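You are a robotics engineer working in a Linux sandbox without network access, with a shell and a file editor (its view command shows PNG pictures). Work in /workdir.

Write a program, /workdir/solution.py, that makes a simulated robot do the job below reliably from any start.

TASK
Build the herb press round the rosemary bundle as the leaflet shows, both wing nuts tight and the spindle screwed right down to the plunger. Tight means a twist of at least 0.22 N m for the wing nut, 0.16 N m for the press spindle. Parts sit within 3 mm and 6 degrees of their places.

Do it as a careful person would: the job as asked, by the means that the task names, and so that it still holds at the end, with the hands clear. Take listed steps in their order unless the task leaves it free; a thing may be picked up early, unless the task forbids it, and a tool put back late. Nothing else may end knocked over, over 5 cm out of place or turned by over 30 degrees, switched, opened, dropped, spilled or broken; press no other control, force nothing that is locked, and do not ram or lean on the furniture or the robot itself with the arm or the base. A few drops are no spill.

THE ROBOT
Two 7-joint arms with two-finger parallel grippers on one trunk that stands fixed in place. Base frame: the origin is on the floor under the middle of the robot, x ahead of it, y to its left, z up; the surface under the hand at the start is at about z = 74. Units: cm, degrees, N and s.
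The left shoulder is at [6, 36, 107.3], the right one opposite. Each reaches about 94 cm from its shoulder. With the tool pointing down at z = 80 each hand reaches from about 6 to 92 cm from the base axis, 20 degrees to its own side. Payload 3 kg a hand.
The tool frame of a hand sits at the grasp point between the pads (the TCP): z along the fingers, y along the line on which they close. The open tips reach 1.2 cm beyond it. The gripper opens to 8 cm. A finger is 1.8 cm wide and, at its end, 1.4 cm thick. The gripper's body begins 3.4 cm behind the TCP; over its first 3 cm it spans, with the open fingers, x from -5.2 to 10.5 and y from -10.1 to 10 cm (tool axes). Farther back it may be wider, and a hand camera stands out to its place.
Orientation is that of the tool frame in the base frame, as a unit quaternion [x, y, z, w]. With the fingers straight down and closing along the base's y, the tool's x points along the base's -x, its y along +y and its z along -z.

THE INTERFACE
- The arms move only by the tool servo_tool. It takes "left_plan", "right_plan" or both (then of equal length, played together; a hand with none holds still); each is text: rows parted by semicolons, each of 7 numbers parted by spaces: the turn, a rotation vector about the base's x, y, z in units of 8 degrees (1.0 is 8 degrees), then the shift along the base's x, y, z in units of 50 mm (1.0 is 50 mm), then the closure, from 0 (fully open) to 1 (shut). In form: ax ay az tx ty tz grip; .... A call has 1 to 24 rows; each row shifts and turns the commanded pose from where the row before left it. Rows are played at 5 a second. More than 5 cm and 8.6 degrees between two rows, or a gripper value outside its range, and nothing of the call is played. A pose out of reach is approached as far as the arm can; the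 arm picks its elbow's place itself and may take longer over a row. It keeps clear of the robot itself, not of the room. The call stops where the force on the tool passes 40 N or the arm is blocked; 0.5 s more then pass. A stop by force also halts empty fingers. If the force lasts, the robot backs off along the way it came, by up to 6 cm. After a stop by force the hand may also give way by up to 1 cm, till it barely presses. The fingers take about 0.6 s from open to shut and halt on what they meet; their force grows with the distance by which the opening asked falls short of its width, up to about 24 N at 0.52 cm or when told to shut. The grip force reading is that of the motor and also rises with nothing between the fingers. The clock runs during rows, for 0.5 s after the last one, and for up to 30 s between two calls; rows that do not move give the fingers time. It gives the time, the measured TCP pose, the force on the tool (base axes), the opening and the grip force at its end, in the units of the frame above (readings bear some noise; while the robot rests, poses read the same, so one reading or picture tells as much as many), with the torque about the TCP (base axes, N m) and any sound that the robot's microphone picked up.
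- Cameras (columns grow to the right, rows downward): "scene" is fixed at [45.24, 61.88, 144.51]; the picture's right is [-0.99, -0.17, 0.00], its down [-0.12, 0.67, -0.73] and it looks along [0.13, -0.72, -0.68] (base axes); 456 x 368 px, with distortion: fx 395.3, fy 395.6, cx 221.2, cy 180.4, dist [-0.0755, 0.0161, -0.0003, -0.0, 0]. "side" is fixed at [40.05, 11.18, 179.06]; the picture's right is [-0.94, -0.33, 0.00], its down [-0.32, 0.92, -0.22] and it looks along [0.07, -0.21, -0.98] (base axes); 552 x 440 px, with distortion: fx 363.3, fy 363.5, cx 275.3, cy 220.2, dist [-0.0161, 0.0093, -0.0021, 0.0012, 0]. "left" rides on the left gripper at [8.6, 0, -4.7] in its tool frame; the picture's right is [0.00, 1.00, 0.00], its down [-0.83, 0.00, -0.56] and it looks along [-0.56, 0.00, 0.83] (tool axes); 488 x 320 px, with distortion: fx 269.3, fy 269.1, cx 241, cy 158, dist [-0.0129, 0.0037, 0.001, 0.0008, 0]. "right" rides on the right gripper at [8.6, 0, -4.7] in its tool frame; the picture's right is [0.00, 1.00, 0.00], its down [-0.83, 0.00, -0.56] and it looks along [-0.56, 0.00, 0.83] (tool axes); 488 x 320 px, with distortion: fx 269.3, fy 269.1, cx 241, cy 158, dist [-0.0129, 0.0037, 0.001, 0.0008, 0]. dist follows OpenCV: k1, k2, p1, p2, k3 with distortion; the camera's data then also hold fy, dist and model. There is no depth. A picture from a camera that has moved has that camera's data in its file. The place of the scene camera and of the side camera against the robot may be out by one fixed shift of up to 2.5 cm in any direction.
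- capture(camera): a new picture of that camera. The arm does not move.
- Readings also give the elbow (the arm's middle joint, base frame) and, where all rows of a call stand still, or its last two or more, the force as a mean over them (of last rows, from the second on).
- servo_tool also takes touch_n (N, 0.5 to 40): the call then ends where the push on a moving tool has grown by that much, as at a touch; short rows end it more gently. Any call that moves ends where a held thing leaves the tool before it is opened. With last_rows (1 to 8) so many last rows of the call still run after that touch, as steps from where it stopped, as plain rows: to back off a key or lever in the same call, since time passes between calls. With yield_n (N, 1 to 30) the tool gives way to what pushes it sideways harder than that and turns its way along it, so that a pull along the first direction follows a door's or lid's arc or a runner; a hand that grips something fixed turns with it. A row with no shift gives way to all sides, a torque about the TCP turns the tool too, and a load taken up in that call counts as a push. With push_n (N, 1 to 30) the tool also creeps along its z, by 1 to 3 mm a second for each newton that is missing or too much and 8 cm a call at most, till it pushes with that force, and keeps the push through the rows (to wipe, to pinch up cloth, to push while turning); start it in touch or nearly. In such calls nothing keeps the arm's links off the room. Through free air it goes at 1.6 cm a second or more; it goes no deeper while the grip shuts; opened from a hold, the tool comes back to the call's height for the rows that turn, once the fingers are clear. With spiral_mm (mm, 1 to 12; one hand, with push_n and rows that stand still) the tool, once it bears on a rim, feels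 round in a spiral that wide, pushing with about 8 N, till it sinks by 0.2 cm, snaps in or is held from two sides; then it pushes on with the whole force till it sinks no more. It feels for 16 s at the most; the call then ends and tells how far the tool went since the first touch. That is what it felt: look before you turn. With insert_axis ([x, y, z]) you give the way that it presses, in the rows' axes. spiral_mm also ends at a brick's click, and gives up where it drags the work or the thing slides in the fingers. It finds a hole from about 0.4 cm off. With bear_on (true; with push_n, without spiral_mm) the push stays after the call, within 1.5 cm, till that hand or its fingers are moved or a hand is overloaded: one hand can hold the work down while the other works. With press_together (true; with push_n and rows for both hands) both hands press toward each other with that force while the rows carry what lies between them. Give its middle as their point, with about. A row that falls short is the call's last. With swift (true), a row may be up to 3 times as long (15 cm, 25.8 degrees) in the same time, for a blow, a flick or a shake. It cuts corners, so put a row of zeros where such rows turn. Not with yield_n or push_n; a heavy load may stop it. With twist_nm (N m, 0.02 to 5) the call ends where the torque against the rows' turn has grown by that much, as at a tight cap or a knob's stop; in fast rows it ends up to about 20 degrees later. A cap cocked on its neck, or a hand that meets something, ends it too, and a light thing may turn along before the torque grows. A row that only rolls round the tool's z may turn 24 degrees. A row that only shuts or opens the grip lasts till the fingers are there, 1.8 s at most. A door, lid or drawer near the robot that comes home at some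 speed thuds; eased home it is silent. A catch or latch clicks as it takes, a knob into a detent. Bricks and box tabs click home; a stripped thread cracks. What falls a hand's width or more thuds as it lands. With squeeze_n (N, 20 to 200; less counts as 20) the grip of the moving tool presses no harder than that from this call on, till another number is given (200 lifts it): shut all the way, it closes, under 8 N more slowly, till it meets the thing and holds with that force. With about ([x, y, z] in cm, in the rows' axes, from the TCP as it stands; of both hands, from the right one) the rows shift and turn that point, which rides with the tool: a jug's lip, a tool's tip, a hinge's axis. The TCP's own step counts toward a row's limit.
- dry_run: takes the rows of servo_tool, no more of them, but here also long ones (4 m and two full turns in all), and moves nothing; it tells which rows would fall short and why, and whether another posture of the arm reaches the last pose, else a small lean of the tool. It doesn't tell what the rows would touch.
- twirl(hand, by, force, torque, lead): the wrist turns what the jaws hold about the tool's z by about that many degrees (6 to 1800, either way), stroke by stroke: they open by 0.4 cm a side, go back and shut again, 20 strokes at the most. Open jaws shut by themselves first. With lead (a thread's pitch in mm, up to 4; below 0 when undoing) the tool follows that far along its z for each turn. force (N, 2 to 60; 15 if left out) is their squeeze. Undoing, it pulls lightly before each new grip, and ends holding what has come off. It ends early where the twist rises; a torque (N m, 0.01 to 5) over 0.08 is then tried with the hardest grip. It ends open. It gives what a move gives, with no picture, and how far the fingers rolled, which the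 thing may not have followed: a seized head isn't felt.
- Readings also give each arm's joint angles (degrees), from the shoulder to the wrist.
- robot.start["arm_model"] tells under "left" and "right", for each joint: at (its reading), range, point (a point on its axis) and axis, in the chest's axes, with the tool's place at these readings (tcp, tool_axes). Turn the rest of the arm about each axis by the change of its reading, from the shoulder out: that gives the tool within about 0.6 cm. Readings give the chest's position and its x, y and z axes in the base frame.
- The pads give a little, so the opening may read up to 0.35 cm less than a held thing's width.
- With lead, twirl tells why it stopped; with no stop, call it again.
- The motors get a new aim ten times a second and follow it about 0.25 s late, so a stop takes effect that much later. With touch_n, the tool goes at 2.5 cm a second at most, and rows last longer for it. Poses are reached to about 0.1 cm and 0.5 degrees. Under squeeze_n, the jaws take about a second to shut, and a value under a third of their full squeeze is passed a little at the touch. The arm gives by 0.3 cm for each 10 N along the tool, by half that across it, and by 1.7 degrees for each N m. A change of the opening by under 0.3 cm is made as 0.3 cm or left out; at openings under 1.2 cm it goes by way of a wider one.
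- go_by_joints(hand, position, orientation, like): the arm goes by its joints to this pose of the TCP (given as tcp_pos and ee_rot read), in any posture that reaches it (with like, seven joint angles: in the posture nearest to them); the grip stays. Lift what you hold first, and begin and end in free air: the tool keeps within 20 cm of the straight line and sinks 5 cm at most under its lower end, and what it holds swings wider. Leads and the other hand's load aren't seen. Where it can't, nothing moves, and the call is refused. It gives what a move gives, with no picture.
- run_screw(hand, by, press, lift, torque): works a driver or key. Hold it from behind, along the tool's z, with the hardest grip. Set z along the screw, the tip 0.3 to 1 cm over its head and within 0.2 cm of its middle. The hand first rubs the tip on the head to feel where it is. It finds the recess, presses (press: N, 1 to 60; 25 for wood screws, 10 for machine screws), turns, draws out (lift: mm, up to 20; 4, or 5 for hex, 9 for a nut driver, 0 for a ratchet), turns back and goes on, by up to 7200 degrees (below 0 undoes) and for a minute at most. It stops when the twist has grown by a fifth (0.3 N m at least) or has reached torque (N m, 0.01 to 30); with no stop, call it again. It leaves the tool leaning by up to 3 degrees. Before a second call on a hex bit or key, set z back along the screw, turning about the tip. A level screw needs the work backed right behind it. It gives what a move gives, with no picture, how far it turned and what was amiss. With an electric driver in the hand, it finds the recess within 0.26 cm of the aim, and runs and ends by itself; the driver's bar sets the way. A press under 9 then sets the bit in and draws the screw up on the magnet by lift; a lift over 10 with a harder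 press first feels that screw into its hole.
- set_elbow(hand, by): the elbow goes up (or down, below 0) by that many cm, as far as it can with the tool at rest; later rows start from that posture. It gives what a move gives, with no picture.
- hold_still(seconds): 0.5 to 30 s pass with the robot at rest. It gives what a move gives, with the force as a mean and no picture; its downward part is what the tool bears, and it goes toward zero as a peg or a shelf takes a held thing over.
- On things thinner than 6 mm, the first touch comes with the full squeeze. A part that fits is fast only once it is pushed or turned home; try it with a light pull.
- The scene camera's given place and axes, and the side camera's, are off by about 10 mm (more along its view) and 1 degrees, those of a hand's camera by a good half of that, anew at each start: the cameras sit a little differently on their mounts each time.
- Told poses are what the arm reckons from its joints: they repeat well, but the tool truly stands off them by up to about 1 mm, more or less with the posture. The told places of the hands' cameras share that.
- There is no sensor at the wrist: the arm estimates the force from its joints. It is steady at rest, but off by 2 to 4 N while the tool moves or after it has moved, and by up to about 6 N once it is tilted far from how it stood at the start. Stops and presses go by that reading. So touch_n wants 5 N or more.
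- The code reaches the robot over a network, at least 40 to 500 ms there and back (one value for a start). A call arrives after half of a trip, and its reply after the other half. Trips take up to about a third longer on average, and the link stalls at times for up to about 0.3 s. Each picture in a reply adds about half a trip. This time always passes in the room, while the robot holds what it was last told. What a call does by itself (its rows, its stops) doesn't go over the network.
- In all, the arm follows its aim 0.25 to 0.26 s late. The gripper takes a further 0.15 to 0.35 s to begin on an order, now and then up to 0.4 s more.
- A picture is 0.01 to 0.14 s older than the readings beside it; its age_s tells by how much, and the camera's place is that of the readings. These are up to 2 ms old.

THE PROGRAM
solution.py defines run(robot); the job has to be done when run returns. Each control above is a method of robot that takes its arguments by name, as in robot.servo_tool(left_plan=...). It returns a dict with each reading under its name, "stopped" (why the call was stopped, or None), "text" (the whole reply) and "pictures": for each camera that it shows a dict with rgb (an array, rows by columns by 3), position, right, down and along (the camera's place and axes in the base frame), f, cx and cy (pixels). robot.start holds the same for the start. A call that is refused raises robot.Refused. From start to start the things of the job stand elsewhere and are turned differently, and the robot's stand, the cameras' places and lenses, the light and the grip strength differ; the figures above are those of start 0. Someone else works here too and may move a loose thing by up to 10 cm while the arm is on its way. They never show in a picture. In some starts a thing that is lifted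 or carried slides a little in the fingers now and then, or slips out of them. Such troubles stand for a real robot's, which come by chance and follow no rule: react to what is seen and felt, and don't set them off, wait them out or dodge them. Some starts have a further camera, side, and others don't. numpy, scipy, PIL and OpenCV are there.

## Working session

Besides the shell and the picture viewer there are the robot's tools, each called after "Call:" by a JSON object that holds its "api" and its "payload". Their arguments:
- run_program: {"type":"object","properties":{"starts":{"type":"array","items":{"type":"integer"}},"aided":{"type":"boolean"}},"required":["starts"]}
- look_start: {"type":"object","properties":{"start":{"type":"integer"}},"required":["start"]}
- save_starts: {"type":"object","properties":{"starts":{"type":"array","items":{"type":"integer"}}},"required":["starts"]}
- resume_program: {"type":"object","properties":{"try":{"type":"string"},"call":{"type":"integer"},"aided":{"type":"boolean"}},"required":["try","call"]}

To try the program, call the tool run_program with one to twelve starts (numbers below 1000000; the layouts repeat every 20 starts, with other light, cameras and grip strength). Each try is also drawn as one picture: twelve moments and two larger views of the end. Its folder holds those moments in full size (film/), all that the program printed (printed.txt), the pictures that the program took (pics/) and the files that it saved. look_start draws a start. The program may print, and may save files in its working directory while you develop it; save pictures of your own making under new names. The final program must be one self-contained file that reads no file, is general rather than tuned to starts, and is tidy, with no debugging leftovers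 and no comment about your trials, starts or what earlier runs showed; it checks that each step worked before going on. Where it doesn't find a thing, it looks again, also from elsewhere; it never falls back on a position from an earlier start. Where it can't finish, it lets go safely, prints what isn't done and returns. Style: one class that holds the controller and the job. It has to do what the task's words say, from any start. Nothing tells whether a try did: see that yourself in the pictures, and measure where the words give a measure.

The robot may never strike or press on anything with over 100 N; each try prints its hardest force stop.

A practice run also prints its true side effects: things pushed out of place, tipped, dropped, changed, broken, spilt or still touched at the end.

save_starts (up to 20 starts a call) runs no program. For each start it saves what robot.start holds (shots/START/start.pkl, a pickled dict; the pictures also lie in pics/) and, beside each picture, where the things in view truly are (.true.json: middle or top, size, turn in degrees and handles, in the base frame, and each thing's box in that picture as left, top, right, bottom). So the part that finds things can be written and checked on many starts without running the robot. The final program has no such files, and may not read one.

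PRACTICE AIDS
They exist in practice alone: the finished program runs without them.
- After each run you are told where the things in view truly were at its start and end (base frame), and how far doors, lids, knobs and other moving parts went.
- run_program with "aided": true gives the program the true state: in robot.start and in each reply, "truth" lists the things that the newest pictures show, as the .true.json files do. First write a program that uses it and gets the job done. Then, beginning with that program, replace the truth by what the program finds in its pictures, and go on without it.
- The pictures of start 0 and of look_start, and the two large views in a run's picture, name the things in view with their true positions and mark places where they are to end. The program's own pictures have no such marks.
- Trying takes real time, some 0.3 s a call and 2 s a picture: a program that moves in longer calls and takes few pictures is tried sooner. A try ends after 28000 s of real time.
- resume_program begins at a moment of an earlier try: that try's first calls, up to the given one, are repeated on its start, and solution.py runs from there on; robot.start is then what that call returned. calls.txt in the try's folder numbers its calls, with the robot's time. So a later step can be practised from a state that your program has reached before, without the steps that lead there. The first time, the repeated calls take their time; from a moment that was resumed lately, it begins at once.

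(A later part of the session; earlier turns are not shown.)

```bash
cd /workdir && cat src/30_vision.py; cat dev/log.py; cat lq.sh; cat lg.py
```

```text
CAMERA = frame([8.6, 0, -4.7], [-0.5625, 0, 0.8268], Y)


def finger_boxes(width):
    """The two fingers at an opening, as low and high corners of boxes in the tool's frame."""
    links = [(0.9, 0, 1.42, -0.7, 1.2), (1.0, 0.2, 2.0, -2.0, -0.7), (1.1, 0.3, 2.65, -3.4, -2.0)]
    return np.sort([[(-half, side * (width / 2 + inner), z0), (half, side * (width / 2 + outer), z1)]
                    for half, inner, outer, z0, z1 in links for side in (-1, 1)], axis=1)


def pad_edges():
    """The tip and side edges of the open pads, in the tool's frame: points and tangents."""
    tips = [(0.9, side * y, 0.984) for side in (-1, 1) for y in np.linspace(4.2, 4.75, 6)]
    sides = [(0.9, side * 4.947, z) for side in (-1, 1) for z in np.linspace(-0.4, 0.8, 7)]
    return np.array(tips + sides), np.array([Y] * len(tips) + [Z] * len(sides))


def make_view(picture, hand, width):
    """A hand camera's picture, with the pose of the tool that took it."""
    axes = np.column_stack([picture["right"], picture["down"], picture["along"]])
    told = pose(picture["position"], Rotation.from_matrix(axes).as_matrix())
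    image = cv2.GaussianBlur(picture["rgb"].astype(np.float32), (0, 0), 0.7)
    return Record(hand=hand, tool=told @ inverse(CAMERA), eye=told, width=width, image=image,
                  fingers=[block(*box.T.ravel()) for box in finger_boxes(width)],
                  focal=np.array([picture["f"], picture.get("fy", picture["f"])]),
                  centre=np.array([picture["cx"], picture["cy"]]), dist=np.array(picture.get("dist", np.zeros(5)), float))


def rays(view, pixels):
    """The directions of pixels in the camera's frame."""
    matrix = np.array([[view.focal[0], 0, view.centre[0]], [0, view.focal[1], view.centre[1]], [0, 0, 1]])
    flat = cv2.undistortPoints(np.asarray(pixels, float)[:, None], matrix, view.dist)[:, 0]
    return unit(np.column_stack([flat, np.ones(len(flat))]))


def features(view):
    """Rays and descriptors of the distinct spots in a picture, without those on the fingers."""
    grey = cv2.normalize(view.image.mean(axis=2), None, 0, 255, cv2.NORM_MINMAX).astype(np.uint8)
    spots, codes = cv2.SIFT_create(700, contrastThreshold=0.015, enable_precise_upscale=True).detectAndCompute(grey, None)
    if len(spots) < 2:
        return Record(rays=np.zeros((0, 3)), codes=np.zeros((0, 128)), sizes=np.zeros(0))
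    ways = rays(view, [spot.pt for spot in spots])
    free = ~hidden(view.fingers, apply(CAMERA, 30 * ways), CAMERA[:3, 3], grow=1.0)
    return Record(rays=ways[free], codes=np.sqrt(codes / codes.sum(axis=1, keepdims=True))[free],
                  sizes=np.array([spot.size for spot in spots])[free])


def skew_error(a, b, baseline):
    """By how many pixels two rays from the ends of a baseline miss each other."""
    across_a, across_b = np.cross(baseline, a), np.cross(baseline, b)
    return 270 * (across_a * b).sum(axis=-1) / np.sqrt((across_a ** 2).sum(axis=-1) + (across_b ** 2).sum(axis=-1) + 1e-9)


def ray_depths(a, b, gap):
    """How far along two rays, whose starts lie a gap apart, they come nearest."""
    cosine, along_a, along_b = (a * b).sum(axis=-1), (a * gap).sum(axis=-1), (b * gap).sum(axis=-1)
    sine2 = np.maximum(1 - cosine ** 2, 1e-9)
    return (along_a - cosine * along_b) / sine2, (cosine * along_a - along_b) / sine2


def pair_features(views, found, mount, band, ratio):
    """The spots that two views share: the views' numbers, the rays and the spot's size."""
    pairs = []
    for i, j in combinations(range(len(views)), 2):
        one, other = views[i].tool @ mount, views[j].tool @ mount
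        gap = other[:3, 3] - one[:3, 3]
        if np.linalg.norm(gap) < 5 or min(len(found[i].rays), len(found[j].rays)) < 2:
            continue
        unlike = np.sqrt(np.maximum(2 - 2 * found[i].codes @ found[j].codes.T, 0))
        p, q = np.nonzero(unlike < 0.62)
        a, b = found[i].rays[p] @ one[:3, :3].T, found[j].rays[q] @ other[:3, :3].T
        possible = (np.abs(skew_error(a, b, unit(gap))) < band) & (np.min(ray_depths(a, b, gap), axis=0) > 10)
        table = np.full(unlike.shape, 0.62)
        table[p[possible], q[possible]] = unlike[p[possible], q[possible]]
        best, second = np.partition(table, 1, axis=1)[:, :2].T
        partner = table.argmin(axis=1)
        for k in np.nonzero((best < ratio * second) & (table.argmin(axis=0)[partner] == np.arange(len(best))))[0]:
            pairs.append((i, j, found[i].rays[k], found[j].rays[partner[k]], max(found[i].sizes[k], found[j].sizes[partner[k]])))
    return [np.array(column) for column in zip(*pairs)]


def calibrate(views):
    """Finds how a camera sits on its hand, and the points in space that its views share."""
    found = [features(view) for view in views]
    tools = np.array([view.tool for view in views])
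    change = np.zeros(6)

    def lines(trial):
        eyes = tools @ CAMERA @ pose(trial[:3], trial[3:])
        return (np.einsum("nij,nj->ni", eyes[first, :3, :3], a), np.einsum("nij,nj->ni", eyes[second, :3, :3], b),
                eyes[first, :3, 3], eyes[second, :3, 3] - eyes[first, :3, 3])

    def misses(trial):
        u, v, _, gap = lines(trial)
        return np.concatenate([skew_error(u, v, unit(gap)) / np.sqrt(1 + (sizes / 5) ** 2), 0.5 * trial])

    for band, ratio, scales in ((14, 0.72, (3, 1)), (2.5, 0.85, (1, 0.4))):
        pairs = pair_features(views, found, CAMERA @ pose(change[:3], change[3:]), band, ratio)
        if not pairs:
            return CAMERA, np.zeros((0, 3))
        first, second, a, b, sizes = pairs
        for scale in scales:
            change = least_squares(misses, change, loss="cauchy", f_scale=scale, max_nfev=20).x
    u, v, start, gap = lines(change)
    sharp = (np.abs(misses(change)[:-6]) < 0.7) & ((u * v).sum(axis=1) < 0.985)
    return CAMERA @ pose(change[:3], change[3:]), (start + u * ray_depths(u, v, gap)[0][:, None])[sharp]


def make_part(kind, at, solids=None):
    """A part at a pose. Its views are those that show it there; its mate is the part that it is mounted on."""
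    solids = solids or SHAPES[kind]
    points = np.vstack([s.points for s in solids])
    middle = (points.min(axis=0) + points.max(axis=0)) / 2
    return Record(kind=kind, solids=solids, pose=at, middle=middle, radius=np.linalg.norm(points - middle, axis=1).max(),
                  cloud=np.vstack([points] + [s.skin for s in solids[kind in FLOORS:]]), score=0.0, views=[], mate=None,
                  boxes=np.array([[s.points.min(axis=0), s.points.max(axis=0)] for s in solids]))


def joined(parts):
    """Several parts as one, in the frame of the first."""
    solids = []
    for part in parts:
        at = inverse(parts[0].pose) @ part.pose
        solids += [changed(s, place=at @ s.place, back=inverse(at @ s.place), skin=apply(at, s.skin), points=apply(at, s.points),
                           tangents=s.tangents @ at[:3, :3].T) for s in part.solids]
    return make_part(parts[0].kind, parts[0].pose, solids)


def centre(part):
    return apply(part.pose, part.middle)


def in_sight(view, points, others=()):
    """Tells which points of the base frame the picture shows, with the fingers and other parts in the way."""
    eye = view.eye[:3, 3]
    pixels, depth = project(view, points)
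    seen = (depth > 3) & (pixels > 3).all(axis=1) & (pixels < np.array(view.image.shape[1::-1]) - 4).all(axis=1)
    if not seen.any():
        return seen
    back = inverse(view.tool)
    seen[seen] = ~hidden(view.fingers, apply(back, points[seen]), apply(back, eye), grow=0.15)
    for other in others:
        gap, way = centre(other) - eye, points - eye
        share = np.clip(way @ gap / (way ** 2).sum(axis=1), 0, 1)
        near = seen & (np.linalg.norm(way * share[:, None] - gap, axis=1) < other.radius)
        if near.any():
            back = inverse(other.pose)
            seen[near] = ~hidden(other.solids, apply(back, points[near]), apply(back, eye), grow=-0.03)
    return seen


def visible_edges(view, part, others):
    """The part's edge points that a view shows, and their tangents, in the part's frame."""
    points, tangents = contour(part.solids, apply(inverse(part.pose), view.eye[:3, 3]))
    world = apply(part.pose, points)
    broadside = np.abs((unit(world - view.eye[:3, 3]) * (tangents @ part.pose[:3, :3].T)).sum(axis=1)) < 0.92
    seen = broadside & in_sight(view, world, [other for other in others if other is not part])
    return points[seen], tangents[seen]


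def match_edges(view, at, points, tangents, reach):
    """Looks across each edge point of a part at a pose for the picture's edge within some pixels, more from near by."""
    world = apply(at, points)
    pixels, depth = project(view, world)
    zoom = np.clip(24 / depth.mean(), 1, 2.2)
    reach = reach * zoom
    along = unit(project(view, world + 0.02 * tangents @ at[:3, :3].T)[0] - pixels)
    across = along @ [[0, 1], [-1, 0]]
    steps = np.arange(-int(4 * reach) - 4, int(4 * reach) + 5) / 2
    line = pixels[:, None] + across[:, None] * steps[:, None]
    before, middle, after = (sample(view.image, line + along[:, None] * k) for k in (-1.2, 0, 1.2))
    profile = (before + middle + after) / 3
    slope = np.linalg.norm(profile[:, 2:] - profile[:, :-2], axis=2)
    drift = np.linalg.norm(after - before, axis=2)[:, 2:-2] / 2.4
    strength = np.maximum(slope[:, 1:-1] - drift, 0) / (profile[:, 2:-2].mean(axis=2) + 25)
    peaks = (slope[:, 1:-1] >= slope[:, :-2]) & (slope[:, 1:-1] > slope[:, 2:])
    merit = peaks * np.sqrt(strength) * np.exp(-0.5 * (steps[2:-2] / reach) ** 2)
    row, k = np.arange(len(points)), merit.argmax(axis=1)
    low, top, high = slope[row, k], slope[row, k + 1], slope[row, k + 2]
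    offset = steps[k + 2] + 0.25 * np.clip((low - high) / np.minimum(low - 2 * top + high, -1e-9), -2, 2)
    weight = peaks[row, k] * strength[row, k] ** 2 / (strength[row, k] ** 2 + 0.04 ** 2)
    pull = np.stack([((project(view, world + 0.01 * axis)[0] - pixels) * across).sum(axis=1) / 0.01 for axis in np.eye(3)], axis=1)
    return Record(world=world, pixels=pixels, offset=offset, pull=pull, weight=weight,
                  trust=weight / (1 + (offset / (0.6 * reach)) ** 2) / (0.7 * reach) ** 2,
                  met=weight * np.exp(-0.5 * (offset / (0.9 * zoom)) ** 2))


def levers(match, axes):
    """How a shift and a turn in the given axes move each matched point across its edge."""
    pull = match.pull @ axes[:3, :3]
    return np.hstack([pull, np.radians(np.cross(apply(inverse(axes), match.world), pull))])


def fit_pose(part, views, slack, others=(), axes=None, reaches=(4, 3, 2, 1.5, 1, 1)):
    """Moves a part onto its edges in the views, held by a slack in each of six ways; returns the share of edges met."""
    axes = pose(centre(part)) if axes is None else axes
    stiffness, moved, matches = 1 / np.square(slack), np.zeros(6), []
    for count, reach in enumerate(reaches):
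        if count % 3 == 0:
            edges = [(view, *visible_edges(view, part, others)) for view in views]
        matches = [match_edges(view, part.pose, points, tangents, reach) for view, points, tangents in edges if len(points)]
        system, force = np.diag(stiffness), -stiffness * moved
        for match in matches:
            rows = levers(match, axes)
            system += rows.T @ (rows * match.trust[:, None])
            force += rows.T @ (match.trust * match.offset)
        step = np.linalg.solve(system, force)
        moved += step
        part.pose = axes @ pose(step[:3], step[3:]) @ inverse(axes) @ part.pose
    met = np.concatenate([np.zeros(0)] + [match.met for match in matches])
    return met.sum() / max(len(met), 25)


def fit_mounts(parts, views, mounts, reaches=(2.5, 2, 1.5, 1.5, 1, 1, 1)):
    """Adjusts the cameras' mounts together with the parts' poses until all views agree."""
    size = 6 * (len(parts) + len(HANDS))
    stiffness = 1 / np.square(np.concatenate([[1, 1, 1, 10, 10, 10]] * len(parts) + [[0.3] * 6] * len(HANDS)))
    edges = [(view, k, *visible_edges(view, part, parts)) for view in views for k, part in enumerate(parts)]
    for reach in reaches:
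        system, force = np.diag(stiffness), np.zeros(size)
        for view, k, points, tangents in edges:
            if len(points):
                match = match_edges(view, parts[k].pose, points, tangents, reach)
                rows = np.hstack([levers(match, pose(centre(parts[k]))), -levers(match, view.eye)])
                cells = np.concatenate([6 * k + np.arange(6), 6 * (len(parts) + HANDS.index(view.hand)) + np.arange(6)])
                system[np.ix_(cells, cells)] += rows.T @ (rows * match.trust[:, None])
                force[cells] += rows.T @ (match.trust * match.offset)
        for view in views:
            if view.width > 7.9:
                match = match_edges(view, view.tool, *pad_edges(), reach)
                rows, weights = -levers(match, view.eye), 4 * match.trust
                cells = 6 * (len(parts) + HANDS.index(view.hand)) + np.arange(6)
                system[np.ix_(cells, cells)] += rows.T @ (rows * weights[:, None])
                force[cells] += rows.T @ (weights * match.offset)
        steps = np.linalg.solve(system, force).reshape(-1, 6)
        for part, step in zip(parts, steps):
            part.pose = shifted(turned(part.pose, step[3:], centre(part)), step[:3])
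        for hand, step in zip(HANDS, steps[len(parts):]):
            mounts[hand] = mounts[hand] @ pose(step[:3], step[3:])
        for view in views:
            view.eye = view.tool @ mounts[view.hand]


def table_white(views):
    """The colour in which a camera shows the bare table."""
    grid = np.array([(x, y, TABLE) for x in np.arange(45, 92, 2.0) for y in np.arange(-56, 57, 2.0)])
    colours = np.vstack([sample(view.image, project(view, grid[None])[0])[0][in_sight(view, grid)] for view in views])
    return np.median(colours[colours[:, 2] >= np.percentile(colours[:, 2], 65)], axis=0)


def tints(colours, white):
    """Redness, yellowness and brightness against the table's white, all as logarithms."""
    red, green, blue = np.moveaxis(np.log(np.maximum(colours, 0) / white + 0.06), -1, 0)
    return np.stack([red - green, green - blue, (red + green + blue) / 3], axis=-1)




import resource, os, re, pickle, time, traceback, functools
LOG = Record(f=None, depth=0, views=[], truth={}, t0=time.time(), tag='')
TRUE = {'base':'press base','pan':'drip pan','disc':'drain disc','tube':'sieve tube','bundle':'rosemary bundle','plunger':'red plunger','crossbar':'wooden crossbar','sleeve':'black sleeve','nut':'wing nut','spindle':'press spindle'}
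def P(*a):
    LOG.f.write('  '*LOG.depth+' '.join(str(x) for x in a)+'\n'); LOG.f.flush()
def r2(v,n=2): return '['+' '.join(f'{x:.{n}f}' for x in np.ravel(v))+']'
def err(part):
    l=LOG.truth.get(TRUE.get(part.kind),[])
    s=f'{part.kind} {r2(centre(part))} tilt {angle_between(part.pose[:3,2],Z):.1f} sc {part.score:.2f}'
    if not l: return s
    t=min(l,key=lambda t:np.linalg.norm(centre(part)-t['centre']))
    return s+f" ERR {r2(centre(part)-t['centre'])} ttilt {t['tilt']} yaw {bearing(part.pose[:,0]):.0f}/{t['yaw']:.0f}"
def tl(h,T):
    l,y=swing_twist(T); return f'{h[0]} {r2(T[:3,3],1)} lean {np.linalg.norm(l):.0f} roll {wrist_roll(h,T)[0]:.0f} str {stretch(h,T):.0f}'
def brief(x):
    if isinstance(x,Record):
        if hasattr(x,'kind'): return err(x)
        if hasattr(x,'grip') and hasattr(x,'tool'): return f'way({tl(x.hand,x.tool)} glean {x.grip.lean} at {r2(x.grip.tool[:3,3],1)} cost {x.cost:.1f})'
        if hasattr(x,'mate'): return f'on {x.mate.kind} {r2(x.offset[:3,3],1)}'
        if hasattr(x,'image'): return f'view{x.no}'
        return '.'
    if isinstance(x,np.ndarray): return r2(x[:3,3]) if x.shape==(4,4) else r2(x)
    if isinstance(x,list): return f'list{len(x)}'
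    if isinstance(x,(float,np.floating)): return f'{x:.2f}'
    if isinstance(x,tuple): return ''
    return str(x)
def wrap_method(name,enter=True):
    f=getattr(HerbPress,name)
    @functools.wraps(f)
    def g(self,*a,**k):
        if enter: P(f'> {name}',*[brief(x) for x in a],f't={self.now["time_s"]} n={LOG.n} r={time.time()-LOG.t0:.0f}')
        LOG.depth+=1
        try: r=f(self,*a,**k)
        finally: LOG.depth-=1
        extra=''
        if name in('confirm','find','let_go','screw_down') and hasattr(a[0],'kind'): extra=err(a[0])
        if name=='measure_load': extra=err(self.load.part)+f' held {r2(self.load.held[:3,3])} ax {r2(self.load.held[:3,2])} x {r2(self.load.held[:3,0])} {LOG.fit/.7:.2f} {LOG.rates[-1:]}'
        if name=='stroke': extra=r2(self.load.part.pose[:3,3])
        if name=='lower': extra=f'left {self.aim[a[0]][2,3]-a[1]:.2f}'
        if name=='confirm': extra+=f' rate {LOG.rates[-1]}'
        if name=='follow_press': extra=err(self.part('base'))+f' fit {LOG.fit:.2f}'
        if name=='first_look': extra=''.join('\n    '+err(p) for p in self.parts)
        if name in('confirm','measure_load'): LOG.rates=[]
        P(f'< {name}' if enter else f'- {name} '+' '.join(brief(x) for x in a[:2]),'=',brief(r),extra)
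        return r
    setattr(HerbPress,name,g)
for n in 'first_look find look_closer look_round survey grasp put insert let_go set_down install screw_down bring_base_near'.split(): wrap_method(n)
for n in 'confirm follow_press measure_load plan lower stroke wanted_shift'.split(): wrap_method(n,False)
LOG.rates=[]; LOG.n=0; LOG.fit=0
_rate,_fit,_call,_snap,_reach=rate,fit_pose,HerbPress.call,HerbPress.snap,HerbPress.in_reach
def rate(*a,**k):
    r=_rate(*a,**k); LOG.rates.append(round(float(r),2)); return r
def fit_pose(*a,**k):
    LOG.fit=_fit(*a,**k); return LOG.fit
def note(r):
    if r.get('truth'):
        T={}
        for t in r['truth']: T.setdefault(t['name'],[]).append(t)
        LOG.truth.update(T)
def call(self,control,**k):
    r=_call(self,control,**k); LOG.n+=1; note(r)
    if control=='servo_tool':
        h='left' if 'left_plan' in k else 'right'; n=self.now
        extra=[l for l in n['text'].split('\n') if l and not re.match(r'(time_s|left_|right_|chest|truth|\w+ joints allow|\w+ hand: (played|all))',l)]
        opts={a:b for a,b in k.items() if 'plan' not in a}; rows=k[h+'_plan'].count(';')+1
        if opts or r['stopped'] or rows==1 or any('heard' in l or 'reach' in l for l in extra):
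            P(f". {LOG.n} {h[0]}{rows} {opts or ''} p={n[h+'_tcp_pos']} F={n[h+'_ft_force']} M={n[h+'_moment'][2]} w={n[h+'_gripper_width']} g={n[h+'_finger_force']} q7={n[h+'_joint angles'][6]}",'STOP' if r['stopped'] else '',' | '.join(extra).replace("the commanded pose now lies on the row's line, as far along as the tool got",'')[:330])
    return r
def snap(self,hand):
    v=_snap(self,hand); v.no=len(LOG.views)
    LOG.views.append(dict(pic={k:(cv2.imencode('.png',x)[1] if k=='rgb' else x) for k,x in self.now['pictures'][hand].items()},hand=hand,width=self.width(hand),truth=self.now.get('truth'),n=LOG.n,t=self.now['time_s'],
        parts=[(p.kind,p.pose.copy(),p.mate is not None) for p in self.parts],held=self.load and (self.load.part.kind,self.load.held.copy())))
    return v
def in_reach(self,hand,*tools):
    r=_reach(self,hand,*tools); LOG.n+=1
    if not r: P('  unreachable',tl(hand,tools[-1]))
    return r
HerbPress.call,HerbPress.snap,HerbPress.in_reach=call,snap,in_reach
_init=HerbPress.__init__
def init(self,robot): _init(self,robot); LOG.press=self
HerbPress.__init__=init
def traced(name):
    f=getattr(HerbPress,name)
    def g(self):
        try: return f(self)
        except Exception: P(traceback.format_exc()[-900:]); raise
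    setattr(HerbPress,name,g)
traced('build'); traced('finish')
_run=run
def run(robot):
    LOG.f=open('out.txt','w'); note(robot.start)
    try: _run(robot)
    except Exception: P(traceback.format_exc()); print('CRASH',traceback.format_exc()[-300:])
    finally:
        s=LOG.press; P('end',s.now['time_s'],'real',round(time.time()-LOG.t0),s.undone)
        print('t',s.now['time_s'],'real',round(time.time()-LOG.t0),'MB',resource.getrusage(resource.RUSAGE_SELF).ru_maxrss//1024)
        pickle.dump(dict(views=LOG.views,bias=s.bias,mounts=s.mounts,white=s.white,leaflet=s.leaflet,parts=[(p.kind,p.pose,p.mate is not None) for p in s.parts]),open('log.pkl','wb'))
#!/bin/bash
# lq.sh RUN FROM-regex N : terse log
python lg.py "$1" "$2" 100000 | grep -vE '^ *- (stroke|follow|lower)|twist_nm.*q7=[-0-9.]+ *$|> (insert|look_closer)|< look_closer|touch_n.*q7=[-0-9.]+ *$|- plan list[0-9]+ = None' | sed -E 's/ r=[0-9]+//; s/stopped in row [0-9]+: //; s/; the commanded pose is now the measured one//; s/ x \[[^]]*\]//' | uniq | head -${3:-80} | cut -c1-${4:-190}
import sys,re
run=sys.argv[1]; a=sys.argv[2] if len(sys.argv)>2 else ''; n=int(sys.argv[3]) if len(sys.argv)>3 else 10**6
import glob
L=open(sorted(glob.glob(f'runs/{run}'))[-1]+'/out.txt').read().split('\n')
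on=not a; last=''; k=0
for l in L:
    if a and re.search(a,l): on=True
    if not on: continue
    s=l.strip()
    if re.match(r'< (put|grasp|insert) = True|< (let_go|install|set_down|look_round|survey)|> (look_round|survey|let_go)',s): continue
    if s.startswith('- confirm'): s='- confirm '+s[s.index('view'):]
    if s.startswith('- plan'): s='- plan '+s[s.index('list'):]
    if s.startswith('> grasp'): s='> grasp '+s[s.index(' t='):]
    if s.startswith('- follow_press'): s='- follow '+s[s.index('ERR') if 'ERR' in s else s.index('base'):]
    s=re.sub(r'stops so far[^|]*','',s).replace('the force on the tool changed by as much as was asked','touch').replace(' (right hand)','').replace(' (left hand)','')
    if re.match(r'\. \d+ [lr]1  p',s) and 'heard' not in s and 'STOP' not in s and '-v' not in sys.argv: continue
    if s==last: continue
    last=s; print(' '*((len(l)-len(l.lstrip()))//2)+s[:230]); k+=1
    if k>=n: break
```

```bash
cd /workdir && ./lq.sh 019_start101 'install nut' 150 200
```

```text
> install nut [58.94 -24.67 75.71] tilt 91.0 sc 0.58 ERR [0.04 -0.07 0.11] ttilt 90 yaw -85/-85 on base [-7.8 0.0 14.8] t=393.5 n=203
 > find nut [58.94 -24.67 75.71] tilt 91.0 sc 0.58 ERR [0.04 -0.07 0.11] ttilt 90 yaw -85/-85 t=393.5 n=203
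 < find = None nut [58.93 -24.64 75.60] tilt 90.0 sc 1.00 ERR [0.03 -0.04 0.00] ttilt 90 yaw -85/-85
   unreachable r [61.8 -42.6 79.7] lean 70 roll 85 str 40
   unreachable r [61.7 -42.8 79.7] lean 70 roll 112 str 41
 - plan list49 = way(r [58.6 -24.7 76.3] lean 20 roll -54 str 41 glean 70 at [0.0 0.0 1.4] cost 2.5)
 > grasp  t=405.6 n=213
  - confirm view55 = True nut [58.93 -24.64 75.60] tilt 89.8 sc 1.00 ERR [0.03 -0.04 -0.00] ttilt 90 yaw -85/-85 rate 1.11
  . 218 r1 {'squeeze_n': 200} p=[58.57, -24.69, 76.26] F=[0.0, 0.0, 2.4] M=0.03 w=3.72 g=37.9 q7=-62.9
 - measure_load view56 = True nut [58.87 -24.68 81.58] tilt 89.8 sc 1.00 ERR [-0.03 0.02 -0.02] ttilt 90 yaw -85/-85 held [-1.09 0.00 1.11] ax [0.94 0.00 -0.34] 1.19 []
 > put on right board [7.1 2.1 4.3] t=422.4 n=220
   unreachable r [61.7 -42.6 79.7] lean 70 roll 85 str 40
  - measure_load view57 = True nut [62.39 -42.97 81.86] tilt 0.2 sc 1.00 ERR [-0.01 0.03 -0.04] ttilt 1 yaw -166/-166 held [-1.09 0.00 1.11] ax [0.94 0.00 -0.34] 1.08 []
    . 227 r5 {'touch_n': 6} p=[62.2, -43.65, 79.75] F=[-3.2, 2.6, 0.1] M=-0.17 w=3.72 g=36.9 q7=24.7 STOP touch;
  - confirm view58 = True nut [62.27 -43.13 79.49] tilt 0.0 sc 1.00 ERR [-0.03 -0.13 0.09] ttilt 0 yaw -166/-166 rate 1.1
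 - plan list1 = way(r [62.3 -43.1 80.0] lean 0 roll -23 str 48 glean 0 at [0.0 0.0 1.6] cost 0.2)
 > grasp  t=440.8 n=233
  - confirm view59 = True nut [62.28 -43.01 79.34] tilt 0.0 sc 1.00 ERR [-0.02 -0.01 -0.06] ttilt 0 yaw -166/-166 rate 1.13
  . 239 r1 {'squeeze_n': 200} p=[62.21, -43.1, 79.76] F=[-1.1, 1.1, 2.0] M=-0.04 w=1.61 g=36.5 q7=-66.3
 - measure_load view60 = True nut [62.30 -43.02 85.27] tilt 0.0 sc 1.00 ERR [0.00 -0.02 -0.13] ttilt 1 yaw -166/-166 held [-0.00 0.00 1.55] ax [-0.00 -0.00 -1.00] 1.11 []
 > put on base [-7.8 0.0 14.8] t=458.0 n=241
  - measure_load view61 = True nut [51.71 -7.81 92.60] tilt 0.2 sc 1.00 ERR [0.01 -0.01 -0.20] ttilt 0 yaw -48/-48 held [-0.00 0.00 1.55] ax [-0.00 -0.00 -1.00] 1.09 []
    . 247 r9 {'touch_n': 6} p=[51.79, -7.79, 90.2] F=[-4.1, 0.9, 0.2] M=0.08 w=1.61 g=36.7 q7=-144.3 STOP touch;
 > screw_down nut [51.80 -7.81 89.88] tilt 0.0 sc 1.00 ERR [0.10 -0.01 -0.02] ttilt 0 yaw -49/-47 on base [-7.8 0.0 14.8] t=470.2 n=247
   . 301 r23 {'twist_nm': 0.42000000000000004} p=[51.71, -7.71, 90.03] F=[-1.1, 2.2, 0.4] M=-0.03 w=1.48 g=36.8 q7=-106.2 STOP the torque grew by the amount asked
 < screw_down = True nut [51.64 -7.77 89.07] tilt 0.0 sc 0.00 ERR [-0.06 0.03 -0.03] ttilt 0 yaw -49/105
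 > find nut [51.64 -7.77 89.07] tilt 0.0 sc 0.00 ERR [-0.06 0.03 -0.03] ttilt 0 yaw -49/105 t=625.2 n=308
 < find = None nut [51.74 -7.78 89.05] tilt 0.0 sc 1.00 ERR [0.04 0.02 -0.05] ttilt 0 yaw 105/105
> install nut [60.74 -37.13 75.71] tilt 90.9 sc 0.54 ERR [0.04 -0.03 0.11] ttilt 90 yaw -37/-37 on base [7.8 0.0 14.8] t=636.9 n=314
 > find nut [60.74 -37.13 75.71] tilt 90.9 sc 0.54 ERR [0.04 -0.03 0.11] ttilt 90 yaw -37/-37 t=636.9 n=314
 < find = None nut [60.74 -37.11 75.60] tilt 88.1 sc 1.00 ERR [0.04 -0.01 -0.00] ttilt 90 yaw -38/-37
 - plan list46 = way(r [60.5 -37.4 76.3] lean 18 roll 18 str 44 glean 70 at [0.0 0.0 1.4] cost 6.7)
 > grasp  t=656.0 n=323
  - confirm view68 = True nut [60.73 -37.11 75.59] tilt 88.7 sc 1.00 ERR [0.03 -0.01 -0.01] ttilt 90 yaw -38/-37 rate 1.14
  . 328 r1 {'squeeze_n': 200} p=[60.56, -37.34, 76.27] F=[-2.0, 1.5, 0.1] M=-0.13 w=3.72 g=37.5 q7=-114.0
 - measure_load view69 = True nut [60.71 -37.09 81.63] tilt 88.7 sc 1.00 ERR [0.01 0.01 0.03] ttilt 90 yaw -38/-37 held [-1.11 0.00 1.10] ax [0.94 -0.00 -0.34] 1.17 []
 > put on right board [7.1 2.1 4.3] t=670.4 n=330
  - measure_load view70 = True nut [62.13 -42.84 81.81] tilt 0.2 sc 1.00 ERR [0.03 0.06 -0.09] ttilt 2 yaw 59/59 held [-1.11 0.00 1.10] ax [0.94 -0.00 -0.34] 1.11 []
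   . 335 r5 {'touch_n': 8} p=[61.87, -42.33, 81.77] F=[-0.4, 2.5, 3.4] M=-0.32 w=3.72 g=36.8 q7=-171.1 STOP the right forearm leant on something, up to 21 N | | the arm was blocked (forearm on somethi
    . 336 r9 {'touch_n': 6} p=[62.05, -42.33, 81.87] F=[-1.4, 2.3, 3.3] M=-0.27 w=3.72 g=36.7 q7=-170.4 STOP the right forearm leant on something, up to 43 N | hardest press of base, trunk or arm so f
    . 337 r8 {'touch_n': 6} p=[62.16, -42.33, 81.93] F=[-2.1, 1.5, 3.0] M=-0.29 w=3.72 g=37.0 q7=-169.9 STOP the right forearm leant on something, up to 43 N | hardest press of base, trunk or arm so f
  < insert = False
  - measure_load view71 = True nut [62.47 -42.77 81.77] tilt 1.0 sc 1.00 ERR [-0.03 0.03 -0.03] ttilt 1 yaw 59/59 held [-1.11 0.00 1.10] ax [0.94 -0.00 -0.34] 1.08 []
   . 343 r5 {'touch_n': 8} p=[62.11, -42.48, 81.88] F=[-2.1, 3.0, 2.1] M=-0.2 w=3.72 g=37.1 q7=-171.2 STOP the right forearm leant on something, up to 39 N | hardest press of base, trunk or arm so far
    . 344 r8 {'touch_n': 6} p=[62.2, -42.46, 81.94] F=[-2.7, 3.0, 1.5] M=-0.25 w=3.72 g=36.8 q7=-170.5 STOP the right forearm leant on something, up to 44 N | hardest press of base, trunk or arm so fa
    . 345 r8 {'touch_n': 6} p=[62.38, -42.49, 82.02] F=[-1.4, 2.1, 2.7] M=-0.13 w=3.72 g=37.0 q7=-170.0 STOP the right forearm leant on something, up to 43 N | hardest press of base, trunk or arm so f
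  < insert = False
  - measure_load view72 = True nut [62.50 -42.90 81.71] tilt 1.1 sc 1.00 ERR [0.00 -0.00 -0.09] ttilt 1 yaw 58/58 held [-1.11 0.00 1.10] ax [0.94 -0.00 -0.34] 1.12 []
   . 351 r5 {'touch_n': 8} p=[62.15, -42.59, 81.81] F=[-0.2, 1.4, 2.8] M=-0.4 w=3.72 g=37.0 q7=-170.6 STOP the right forearm leant on something, up to 23 N | hardest press of base, trunk or arm so far
    . 352 r9 {'touch_n': 6} p=[62.28, -42.6, 81.85] F=[-0.3, 1.0, 3.5] M=-0.32 w=3.72 g=36.9 q7=-170.2 STOP the right forearm leant on something, up to 29 N | hardest press of base, trunk or arm so fa
    . 353 r10 {'touch_n': 6} p=[62.25, -42.63, 81.83] F=[-1.1, 0.4, 3.0] M=-0.24 w=3.72 g=37.0 q7=-170.4 STOP the right forearm leant on something, up to 29 N | hardest press of base, trunk or arm so 
  < insert = False
  - measure_load view73 = True nut [62.65 -43.06 81.85] tilt 0.7 sc 1.00 ERR [-0.05 0.04 -0.05] ttilt 1 yaw 59/59 held [-1.11 0.00 1.10] ax [0.94 -0.00 -0.34] 1.13 []
   . 359 r5 {'touch_n': 8} p=[62.54, -42.67, 81.52] F=[-0.7, 2.5, 1.2] M=-0.17 w=3.72 g=37.1 q7=-173.5 STOP the right forearm leant on something, up to 42 N | hardest press of base, trunk or arm so fa
    . 360 r8 {'touch_n': 6} p=[62.63, -42.67, 81.6] F=[-0.3, 2.1, 1.1] M=-0.23 w=3.72 g=37.1 q7=-173.0 STOP the right forearm leant on something, up to 42 N | hardest press of base, trunk or arm so fa
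    . 361 r8 {'touch_n': 6} p=[62.61, -42.68, 81.61] F=[0.2, 2.0, 1.2] M=-0.28 w=3.72 g=36.8 q7=-173.1 STOP the right forearm leant on something, up to 26 N | hardest press of base, trunk or arm so fa
  < insert = False
 < put = False
 > set_down t=711.8 n=362
  > put on right board [7.1 2.1 4.3] t=711.8 n=362
   - measure_load view74 = True nut [62.83 -43.13 81.81] tilt 0.6 sc 1.00 ERR [0.03 0.07 0.01] ttilt 1 yaw 58/58 held [-1.11 0.00 1.10] ax [0.94 -0.00 -0.34] 1.12 []
    . 367 r5 {'touch_n': 8} p=[62.7, -42.74, 81.41] F=[-1.4, 1.9, 2.5] M=-0.28 w=3.72 g=36.8 q7=-175.4 STOP the right forearm leant on something, up to 42 N | hardest press of base, trunk or arm so fa
     . 368 r9 {'touch_n': 6} p=[62.81, -42.72, 81.46] F=[-1.9, 2.8, 2.6] M=-0.18 w=3.72 g=36.6 q7=-175.0 STOP the right forearm leant on something, up to 44 N | hardest press of base, trunk or arm so 
     . 369 r7 {'touch_n': 6} p=[62.94, -42.74, 81.54] F=[-1.3, 3.1, 3.2] M=-0.34 w=3.72 g=36.5 q7=-174.5 STOP the right forearm leant on something, up to 40 N | hardest press of base, trunk or arm so 
   < insert = False
   - measure_load view75 = True nut [63.12 -43.15 81.75] tilt 1.0 sc 1.00 ERR [0.02 0.05 -0.05] ttilt 1 yaw 58/58 held [-1.11 0.00 1.10] ax [0.94 -0.00 -0.34] 1.13 []
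    . 375 r5 {'touch_n': 8} p=[62.94, -42.78, 80.96] F=[-0.8, 2.4, 3.3] M=-0.21 w=3.72 g=36.6 q7=-178.6 STOP the right forearm leant on something, up to 25 N | hardest press of base, trunk or arm so f
     . 376 r8 {'touch_n': 6} p=[63.11, -42.84, 81.03] F=[-2.5, 2.4, 3.7] M=-0.28 w=3.72 g=36.4 q7=-178.9 STOP the right forearm leant on something, up to 44 N | hardest press of base, trunk or arm so 
     . 377 r6 {'touch_n': 6} p=[63.32, -42.8, 81.1] F=[-0.7, 1.8, 3.8] M=-0.24 w=3.72 g=36.7 q7=-178.5 STOP the right forearm leant on something, up to 42 N | hardest press of base, trunk or arm so fa
   < insert = False
   - measure_load view76 = True nut [63.50 -43.33 81.67] tilt 1.0 sc 1.00 ERR [0.00 0.07 -0.03] ttilt 1 yaw 58/58 held [-1.11 0.00 1.10] ax [0.94 -0.00 -0.34] 1.12 []
    . 383 r5 {'touch_n': 8} p=[62.88, -42.94, 80.79] F=[-0.4, 2.0, 3.8] M=-0.29 w=3.72 g=36.5 q7=-181.1  the right forearm leant on something, up to 30 N | hardest press of base, trunk or arm so far: 
     . 384 r5 {'touch_n': 6} p=[63.05, -42.9, 80.82] F=[-1.6, 1.9, 3.5] M=-0.3 w=3.72 g=36.5 q7=-180.6 STOP the right forearm leant on something, up to 44 N | hardest press of base, trunk or arm so fa
     . 385 r7 {'touch_n': 6} p=[63.08, -42.84, 80.88] F=[-1.4, 3.3, 3.5] M=-0.38 w=3.72 g=36.4 q7=-180.2 STOP the right forearm leant on something, up to 30 N | hardest press of base, trunk or arm so 
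   < insert = False
   - measure_load view77 = True nut [63.44 -43.36 81.74] tilt 0.9 sc 1.00 ERR [0.04 0.04 -0.06] ttilt 1 yaw 57/58 held [-1.11 0.00 1.10] ax [0.94 -0.00 -0.34] 1.12 []
    . 391 r5 {'touch_n': 8} p=[62.84, -42.9, 81.92] F=[-0.6, 3.7, 2.9] M=-0.33 w=3.72 g=36.7 q7=-182.2 STOP the right wrist leant on something, up to 44 N | hardest press of base, trunk or arm so far:
     . 392 r8 {'touch_n': 6} p=[63.07, -42.9, 80.88] F=[-1.5, 1.7, 2.7] M=-0.36 w=3.72 g=36.4 q7=-181.2 STOP the right wrist leant on something, up to 41 N | hardest press of base, trunk or arm so far
     . 393 r7 {'touch_n': 6} p=[63.23, -42.88, 80.95] F=[-2.3, 2.2, 2.4] M=-0.13 w=3.72 g=36.8 q7=-180.8 STOP the right wrist leant on something, up to 75 N | hardest press of base, trunk or arm so fa
   < insert = False
  < put = False
  > put on right board [7.1 3.9 4.3] t=752.5 n=394
    unreachable r [64.3 -43.3 79.7] lean 70 roll 109 str 43
    unreachable r [64.3 -43.4 79.7] lean 70 roll 137 str 44
   . 398 r7  p=[63.78, -42.91, 82.56] F=[-1.5, 2.4, 2.5] M=-0.25 w=3.72 g=36.7 q7=-165.2 STOP the right forearm leant on something, up to 40 N | hardest press of base, trunk or arm so far: 69 N | | th
   - measure_load view78 = True nut [64.21 -43.35 82.21] tilt 1.8 sc 1.00 ERR [0.01 0.05 -0.09] ttilt 1 yaw 60/60 held [-1.11 0.00 1.10] ax [0.94 -0.00 -0.34] 1.04 []
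    unreachable r [64.3 -43.3 79.7] lean 70 roll 109 str 43
    unreachable r [64.3 -43.4 79.7] lean 70 roll 137 str 44
   . 403 r6  p=[64.24, -42.83, 83.29] F=[-3.0, 0.2, 3.5] M=-0.02 w=3.72 g=36.2 q7=-157.9 STOP the right forearm leant on something, up to 48 N | hardest press of base, trunk or arm so far: 69 N | | th
   - measure_load view79 = True nut [64.65 -43.28 82.93] tilt 2.7 sc 1.00 ERR [-0.05 0.02 -0.07] ttilt 1 yaw 61/61 held [-1.11 0.00 1.10] ax [0.94 -0.00 -0.34] 1.09 []
    unreachable r [64.3 -43.3 79.7] lean 70 roll 109 str 43
    unreachable r [64.3 -43.4 79.7] lean 70 roll 137 str 44
   . 408 r6  p=[64.66, -43.07, 83.08] F=[-0.8, 2.2, 2.6] M=-0.5 w=3.72 g=36.4 q7=-112.2 STOP the right forearm leant on something, up to 74 N | hardest press of base, trunk or arm so far: 73 N | | the
   - measure_load view80 = True nut [65.15 -43.43 82.75] tilt 0.9 sc 1.00 ERR [-0.05 0.07 -0.05] ttilt 1 yaw 72/73 held [-1.11 0.00 1.10] ax [0.94 -0.00 -0.34] 1.11 []
    unreachable r [64.3 -43.3 79.7] lean 70 roll 109 str 43
    unreachable r [64.3 -43.4 79.7] lean 70 roll 137 str 44
   . 413 r3  p=[64.45, -43.25, 82.8] F=[-1.4, 3.8, 4.0] M=-0.32 w=3.72 g=36.2 q7=-112.1 STOP the right forearm leant on something, up to 31 N | hardest press of base, trunk or arm so far: 73 N | | the
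   - measure_load view81 = True nut [64.95 -43.59 82.43] tilt 0.3 sc 1.00 ERR [-0.05 0.11 -0.07] ttilt 2 yaw 72/72 held [-1.11 0.00 1.10] ax [0.94 -0.00 -0.34] 1.12 []
  < put = False
  > put on right board [8.9 2.1 4.3] t=766.9 n=414
   - measure_load view82 = True nut [63.18 -45.16 81.80] tilt 0.3 sc 1.00 ERR [-0.02 0.04 -0.10] ttilt 2 yaw 72/72 held [-1.11 0.00 1.10] ax [0.94 -0.00 -0.34] 1.12 []
    . 419 r5 {'touch_n': 8} p=[62.54, -44.83, 80.38] F=[-2.1, 2.6, 3.8] M=-0.24 w=3.72 g=36.1 q7=-74.0  hardest press of base, trunk or arm so far: 73 N | 
     . 420 r5 {'touch_n': 6} p=[62.44, -44.99, 79.66] F=[0.8, 2.3, 4.4] M=-0.53 w=3.72 g=36.1 q7=-75.7  hardest press of base, trunk or arm so far: 73 N | 
   - confirm view83 = False nut [63.04 -45.22 79.38] tilt 0.0 sc 1.00 ERR [0.14 0.18 3.48] ttilt 0 yaw 72/73 rate 0.06
 > find nut [63.04 -45.22 79.38] tilt 0.0 sc 0.00 ERR [0.14 0.18 3.48] ttilt 0 yaw 72/73 t=783.0 n=424
 < find = None nut [62.94 -45.44 75.87] tilt 0.0 sc 1.00 ERR [0.04 -0.04 -0.03] ttilt 0 yaw 73/73
Traceback (most recent call last):
 File "solution.py", line 1620, in g
  try: return f(self)
        ~^^^^^^
 File "solution.py", line 1512, in build
  self.install(max(loose, key=lambda part: part.score + 0.2 * part.pose[2, 2]), target)
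  ~~~~~~~~~~~~^^^^^^^^^^^^^^^^^^^^^^^^^^^^^^^^^^^^^^^^^^^^^^^^^^^^^^^^^^^^^^^^^^^^^^^^^
 File "solution.py", line 1568, in g
  try: r=f(self,*a,**k)
     ~^^^^^^^^^^^^^
 File "solution.py", line 1386, in install
  self.carry(part, target)
  ~~~~~~~~~~^^^^^^^^^^^^^^
 File "solution.py", line 1369, in carry
  raise RuntimeError(f"no hand can get at the {part.kind}")
RuntimeError: no hand can get at the nut

end 808.2 real 2079 ['nut', 'spindle']
```

```bash
cd /workdir && ls runs/019_start101 runs/019_start101/film; sed -n 328,340p runs/019_start101/calls.txt | cut -c1-400; grep -l "leant on" runs/*/out.txt; for f in $(grep -l "leant on" runs/*/out.txt); do echo $f $(grep -c "leant on" $f); grep -m1 "leant on" $f | cut -c1-420; done
```

```text
runs/019_start101:
calls.txt
film
film.png
log.pkl
out.txt
pics
printed.txt
solution.py

runs/019_start101/film:
00_0s.png
01_25s.png
02_80s.png
03_123s.png
04_155s.png
05_195s.png
06_245s.png
07_305s.png
08_379s.png
09_533s.png
10_659s.png
11_808s.png
328 668.5 s servo_tool
329 670.4 s servo_tool
330 670.8 s capture
331 671.5 s dry_run
332 677.0 s servo_tool
333 677.4 s capture
334 678.8 s servo_tool
335 680.3 s servo_tool
336 681.7 s servo_tool
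337 683.0 s servo_tool
338 684.1 s servo_tool
339 684.5 s dry_run
340 686.1 s servo_tool
runs/019_start101/out.txt
runs/019_start107/out.txt
runs/019_start110/out.txt
runs/019_start101/out.txt 31
      . 335 r5 {'touch_n': 8} p=[61.87, -42.33, 81.77] F=[-0.4, 2.5, 3.4] M=-0.32 w=3.72 g=36.8 q7=-171.1 STOP the right forearm leant on something, up to 21 N | stops so far: 1 | stopped in row 3 (right hand): the arm was blocked (forearm on something outside); the commanded pose is now the measured one
runs/019_start107/out.txt 13
    . 273 r9 {'touch_n': 9} p=[70.57, -18.41, 77.69] F=[1.5, -0.7, 0.6] M=0.03 w=5.6 g=0.1 q7=4.6 STOP the right forearm leant on something, up to 31 N | stops so far: 1 | stopped in row 9 (right hand): the arm was blocked (forearm on something outside); the commanded pose is now the measured one
runs/019_start110/out.txt 13
    . 273 r7  p=[78.77, -45.68, 83.16] F=[1.8, 1.5, -1.5] M=0.0 w=3.73 g=36.3 q7=-162.2 STOP the right forearm leant on something, up to 20 N | stops so far: 1 | stopped in row 7 (right hand): the arm was blocked (forearm on something outside); the commanded pose is now the measured one
```

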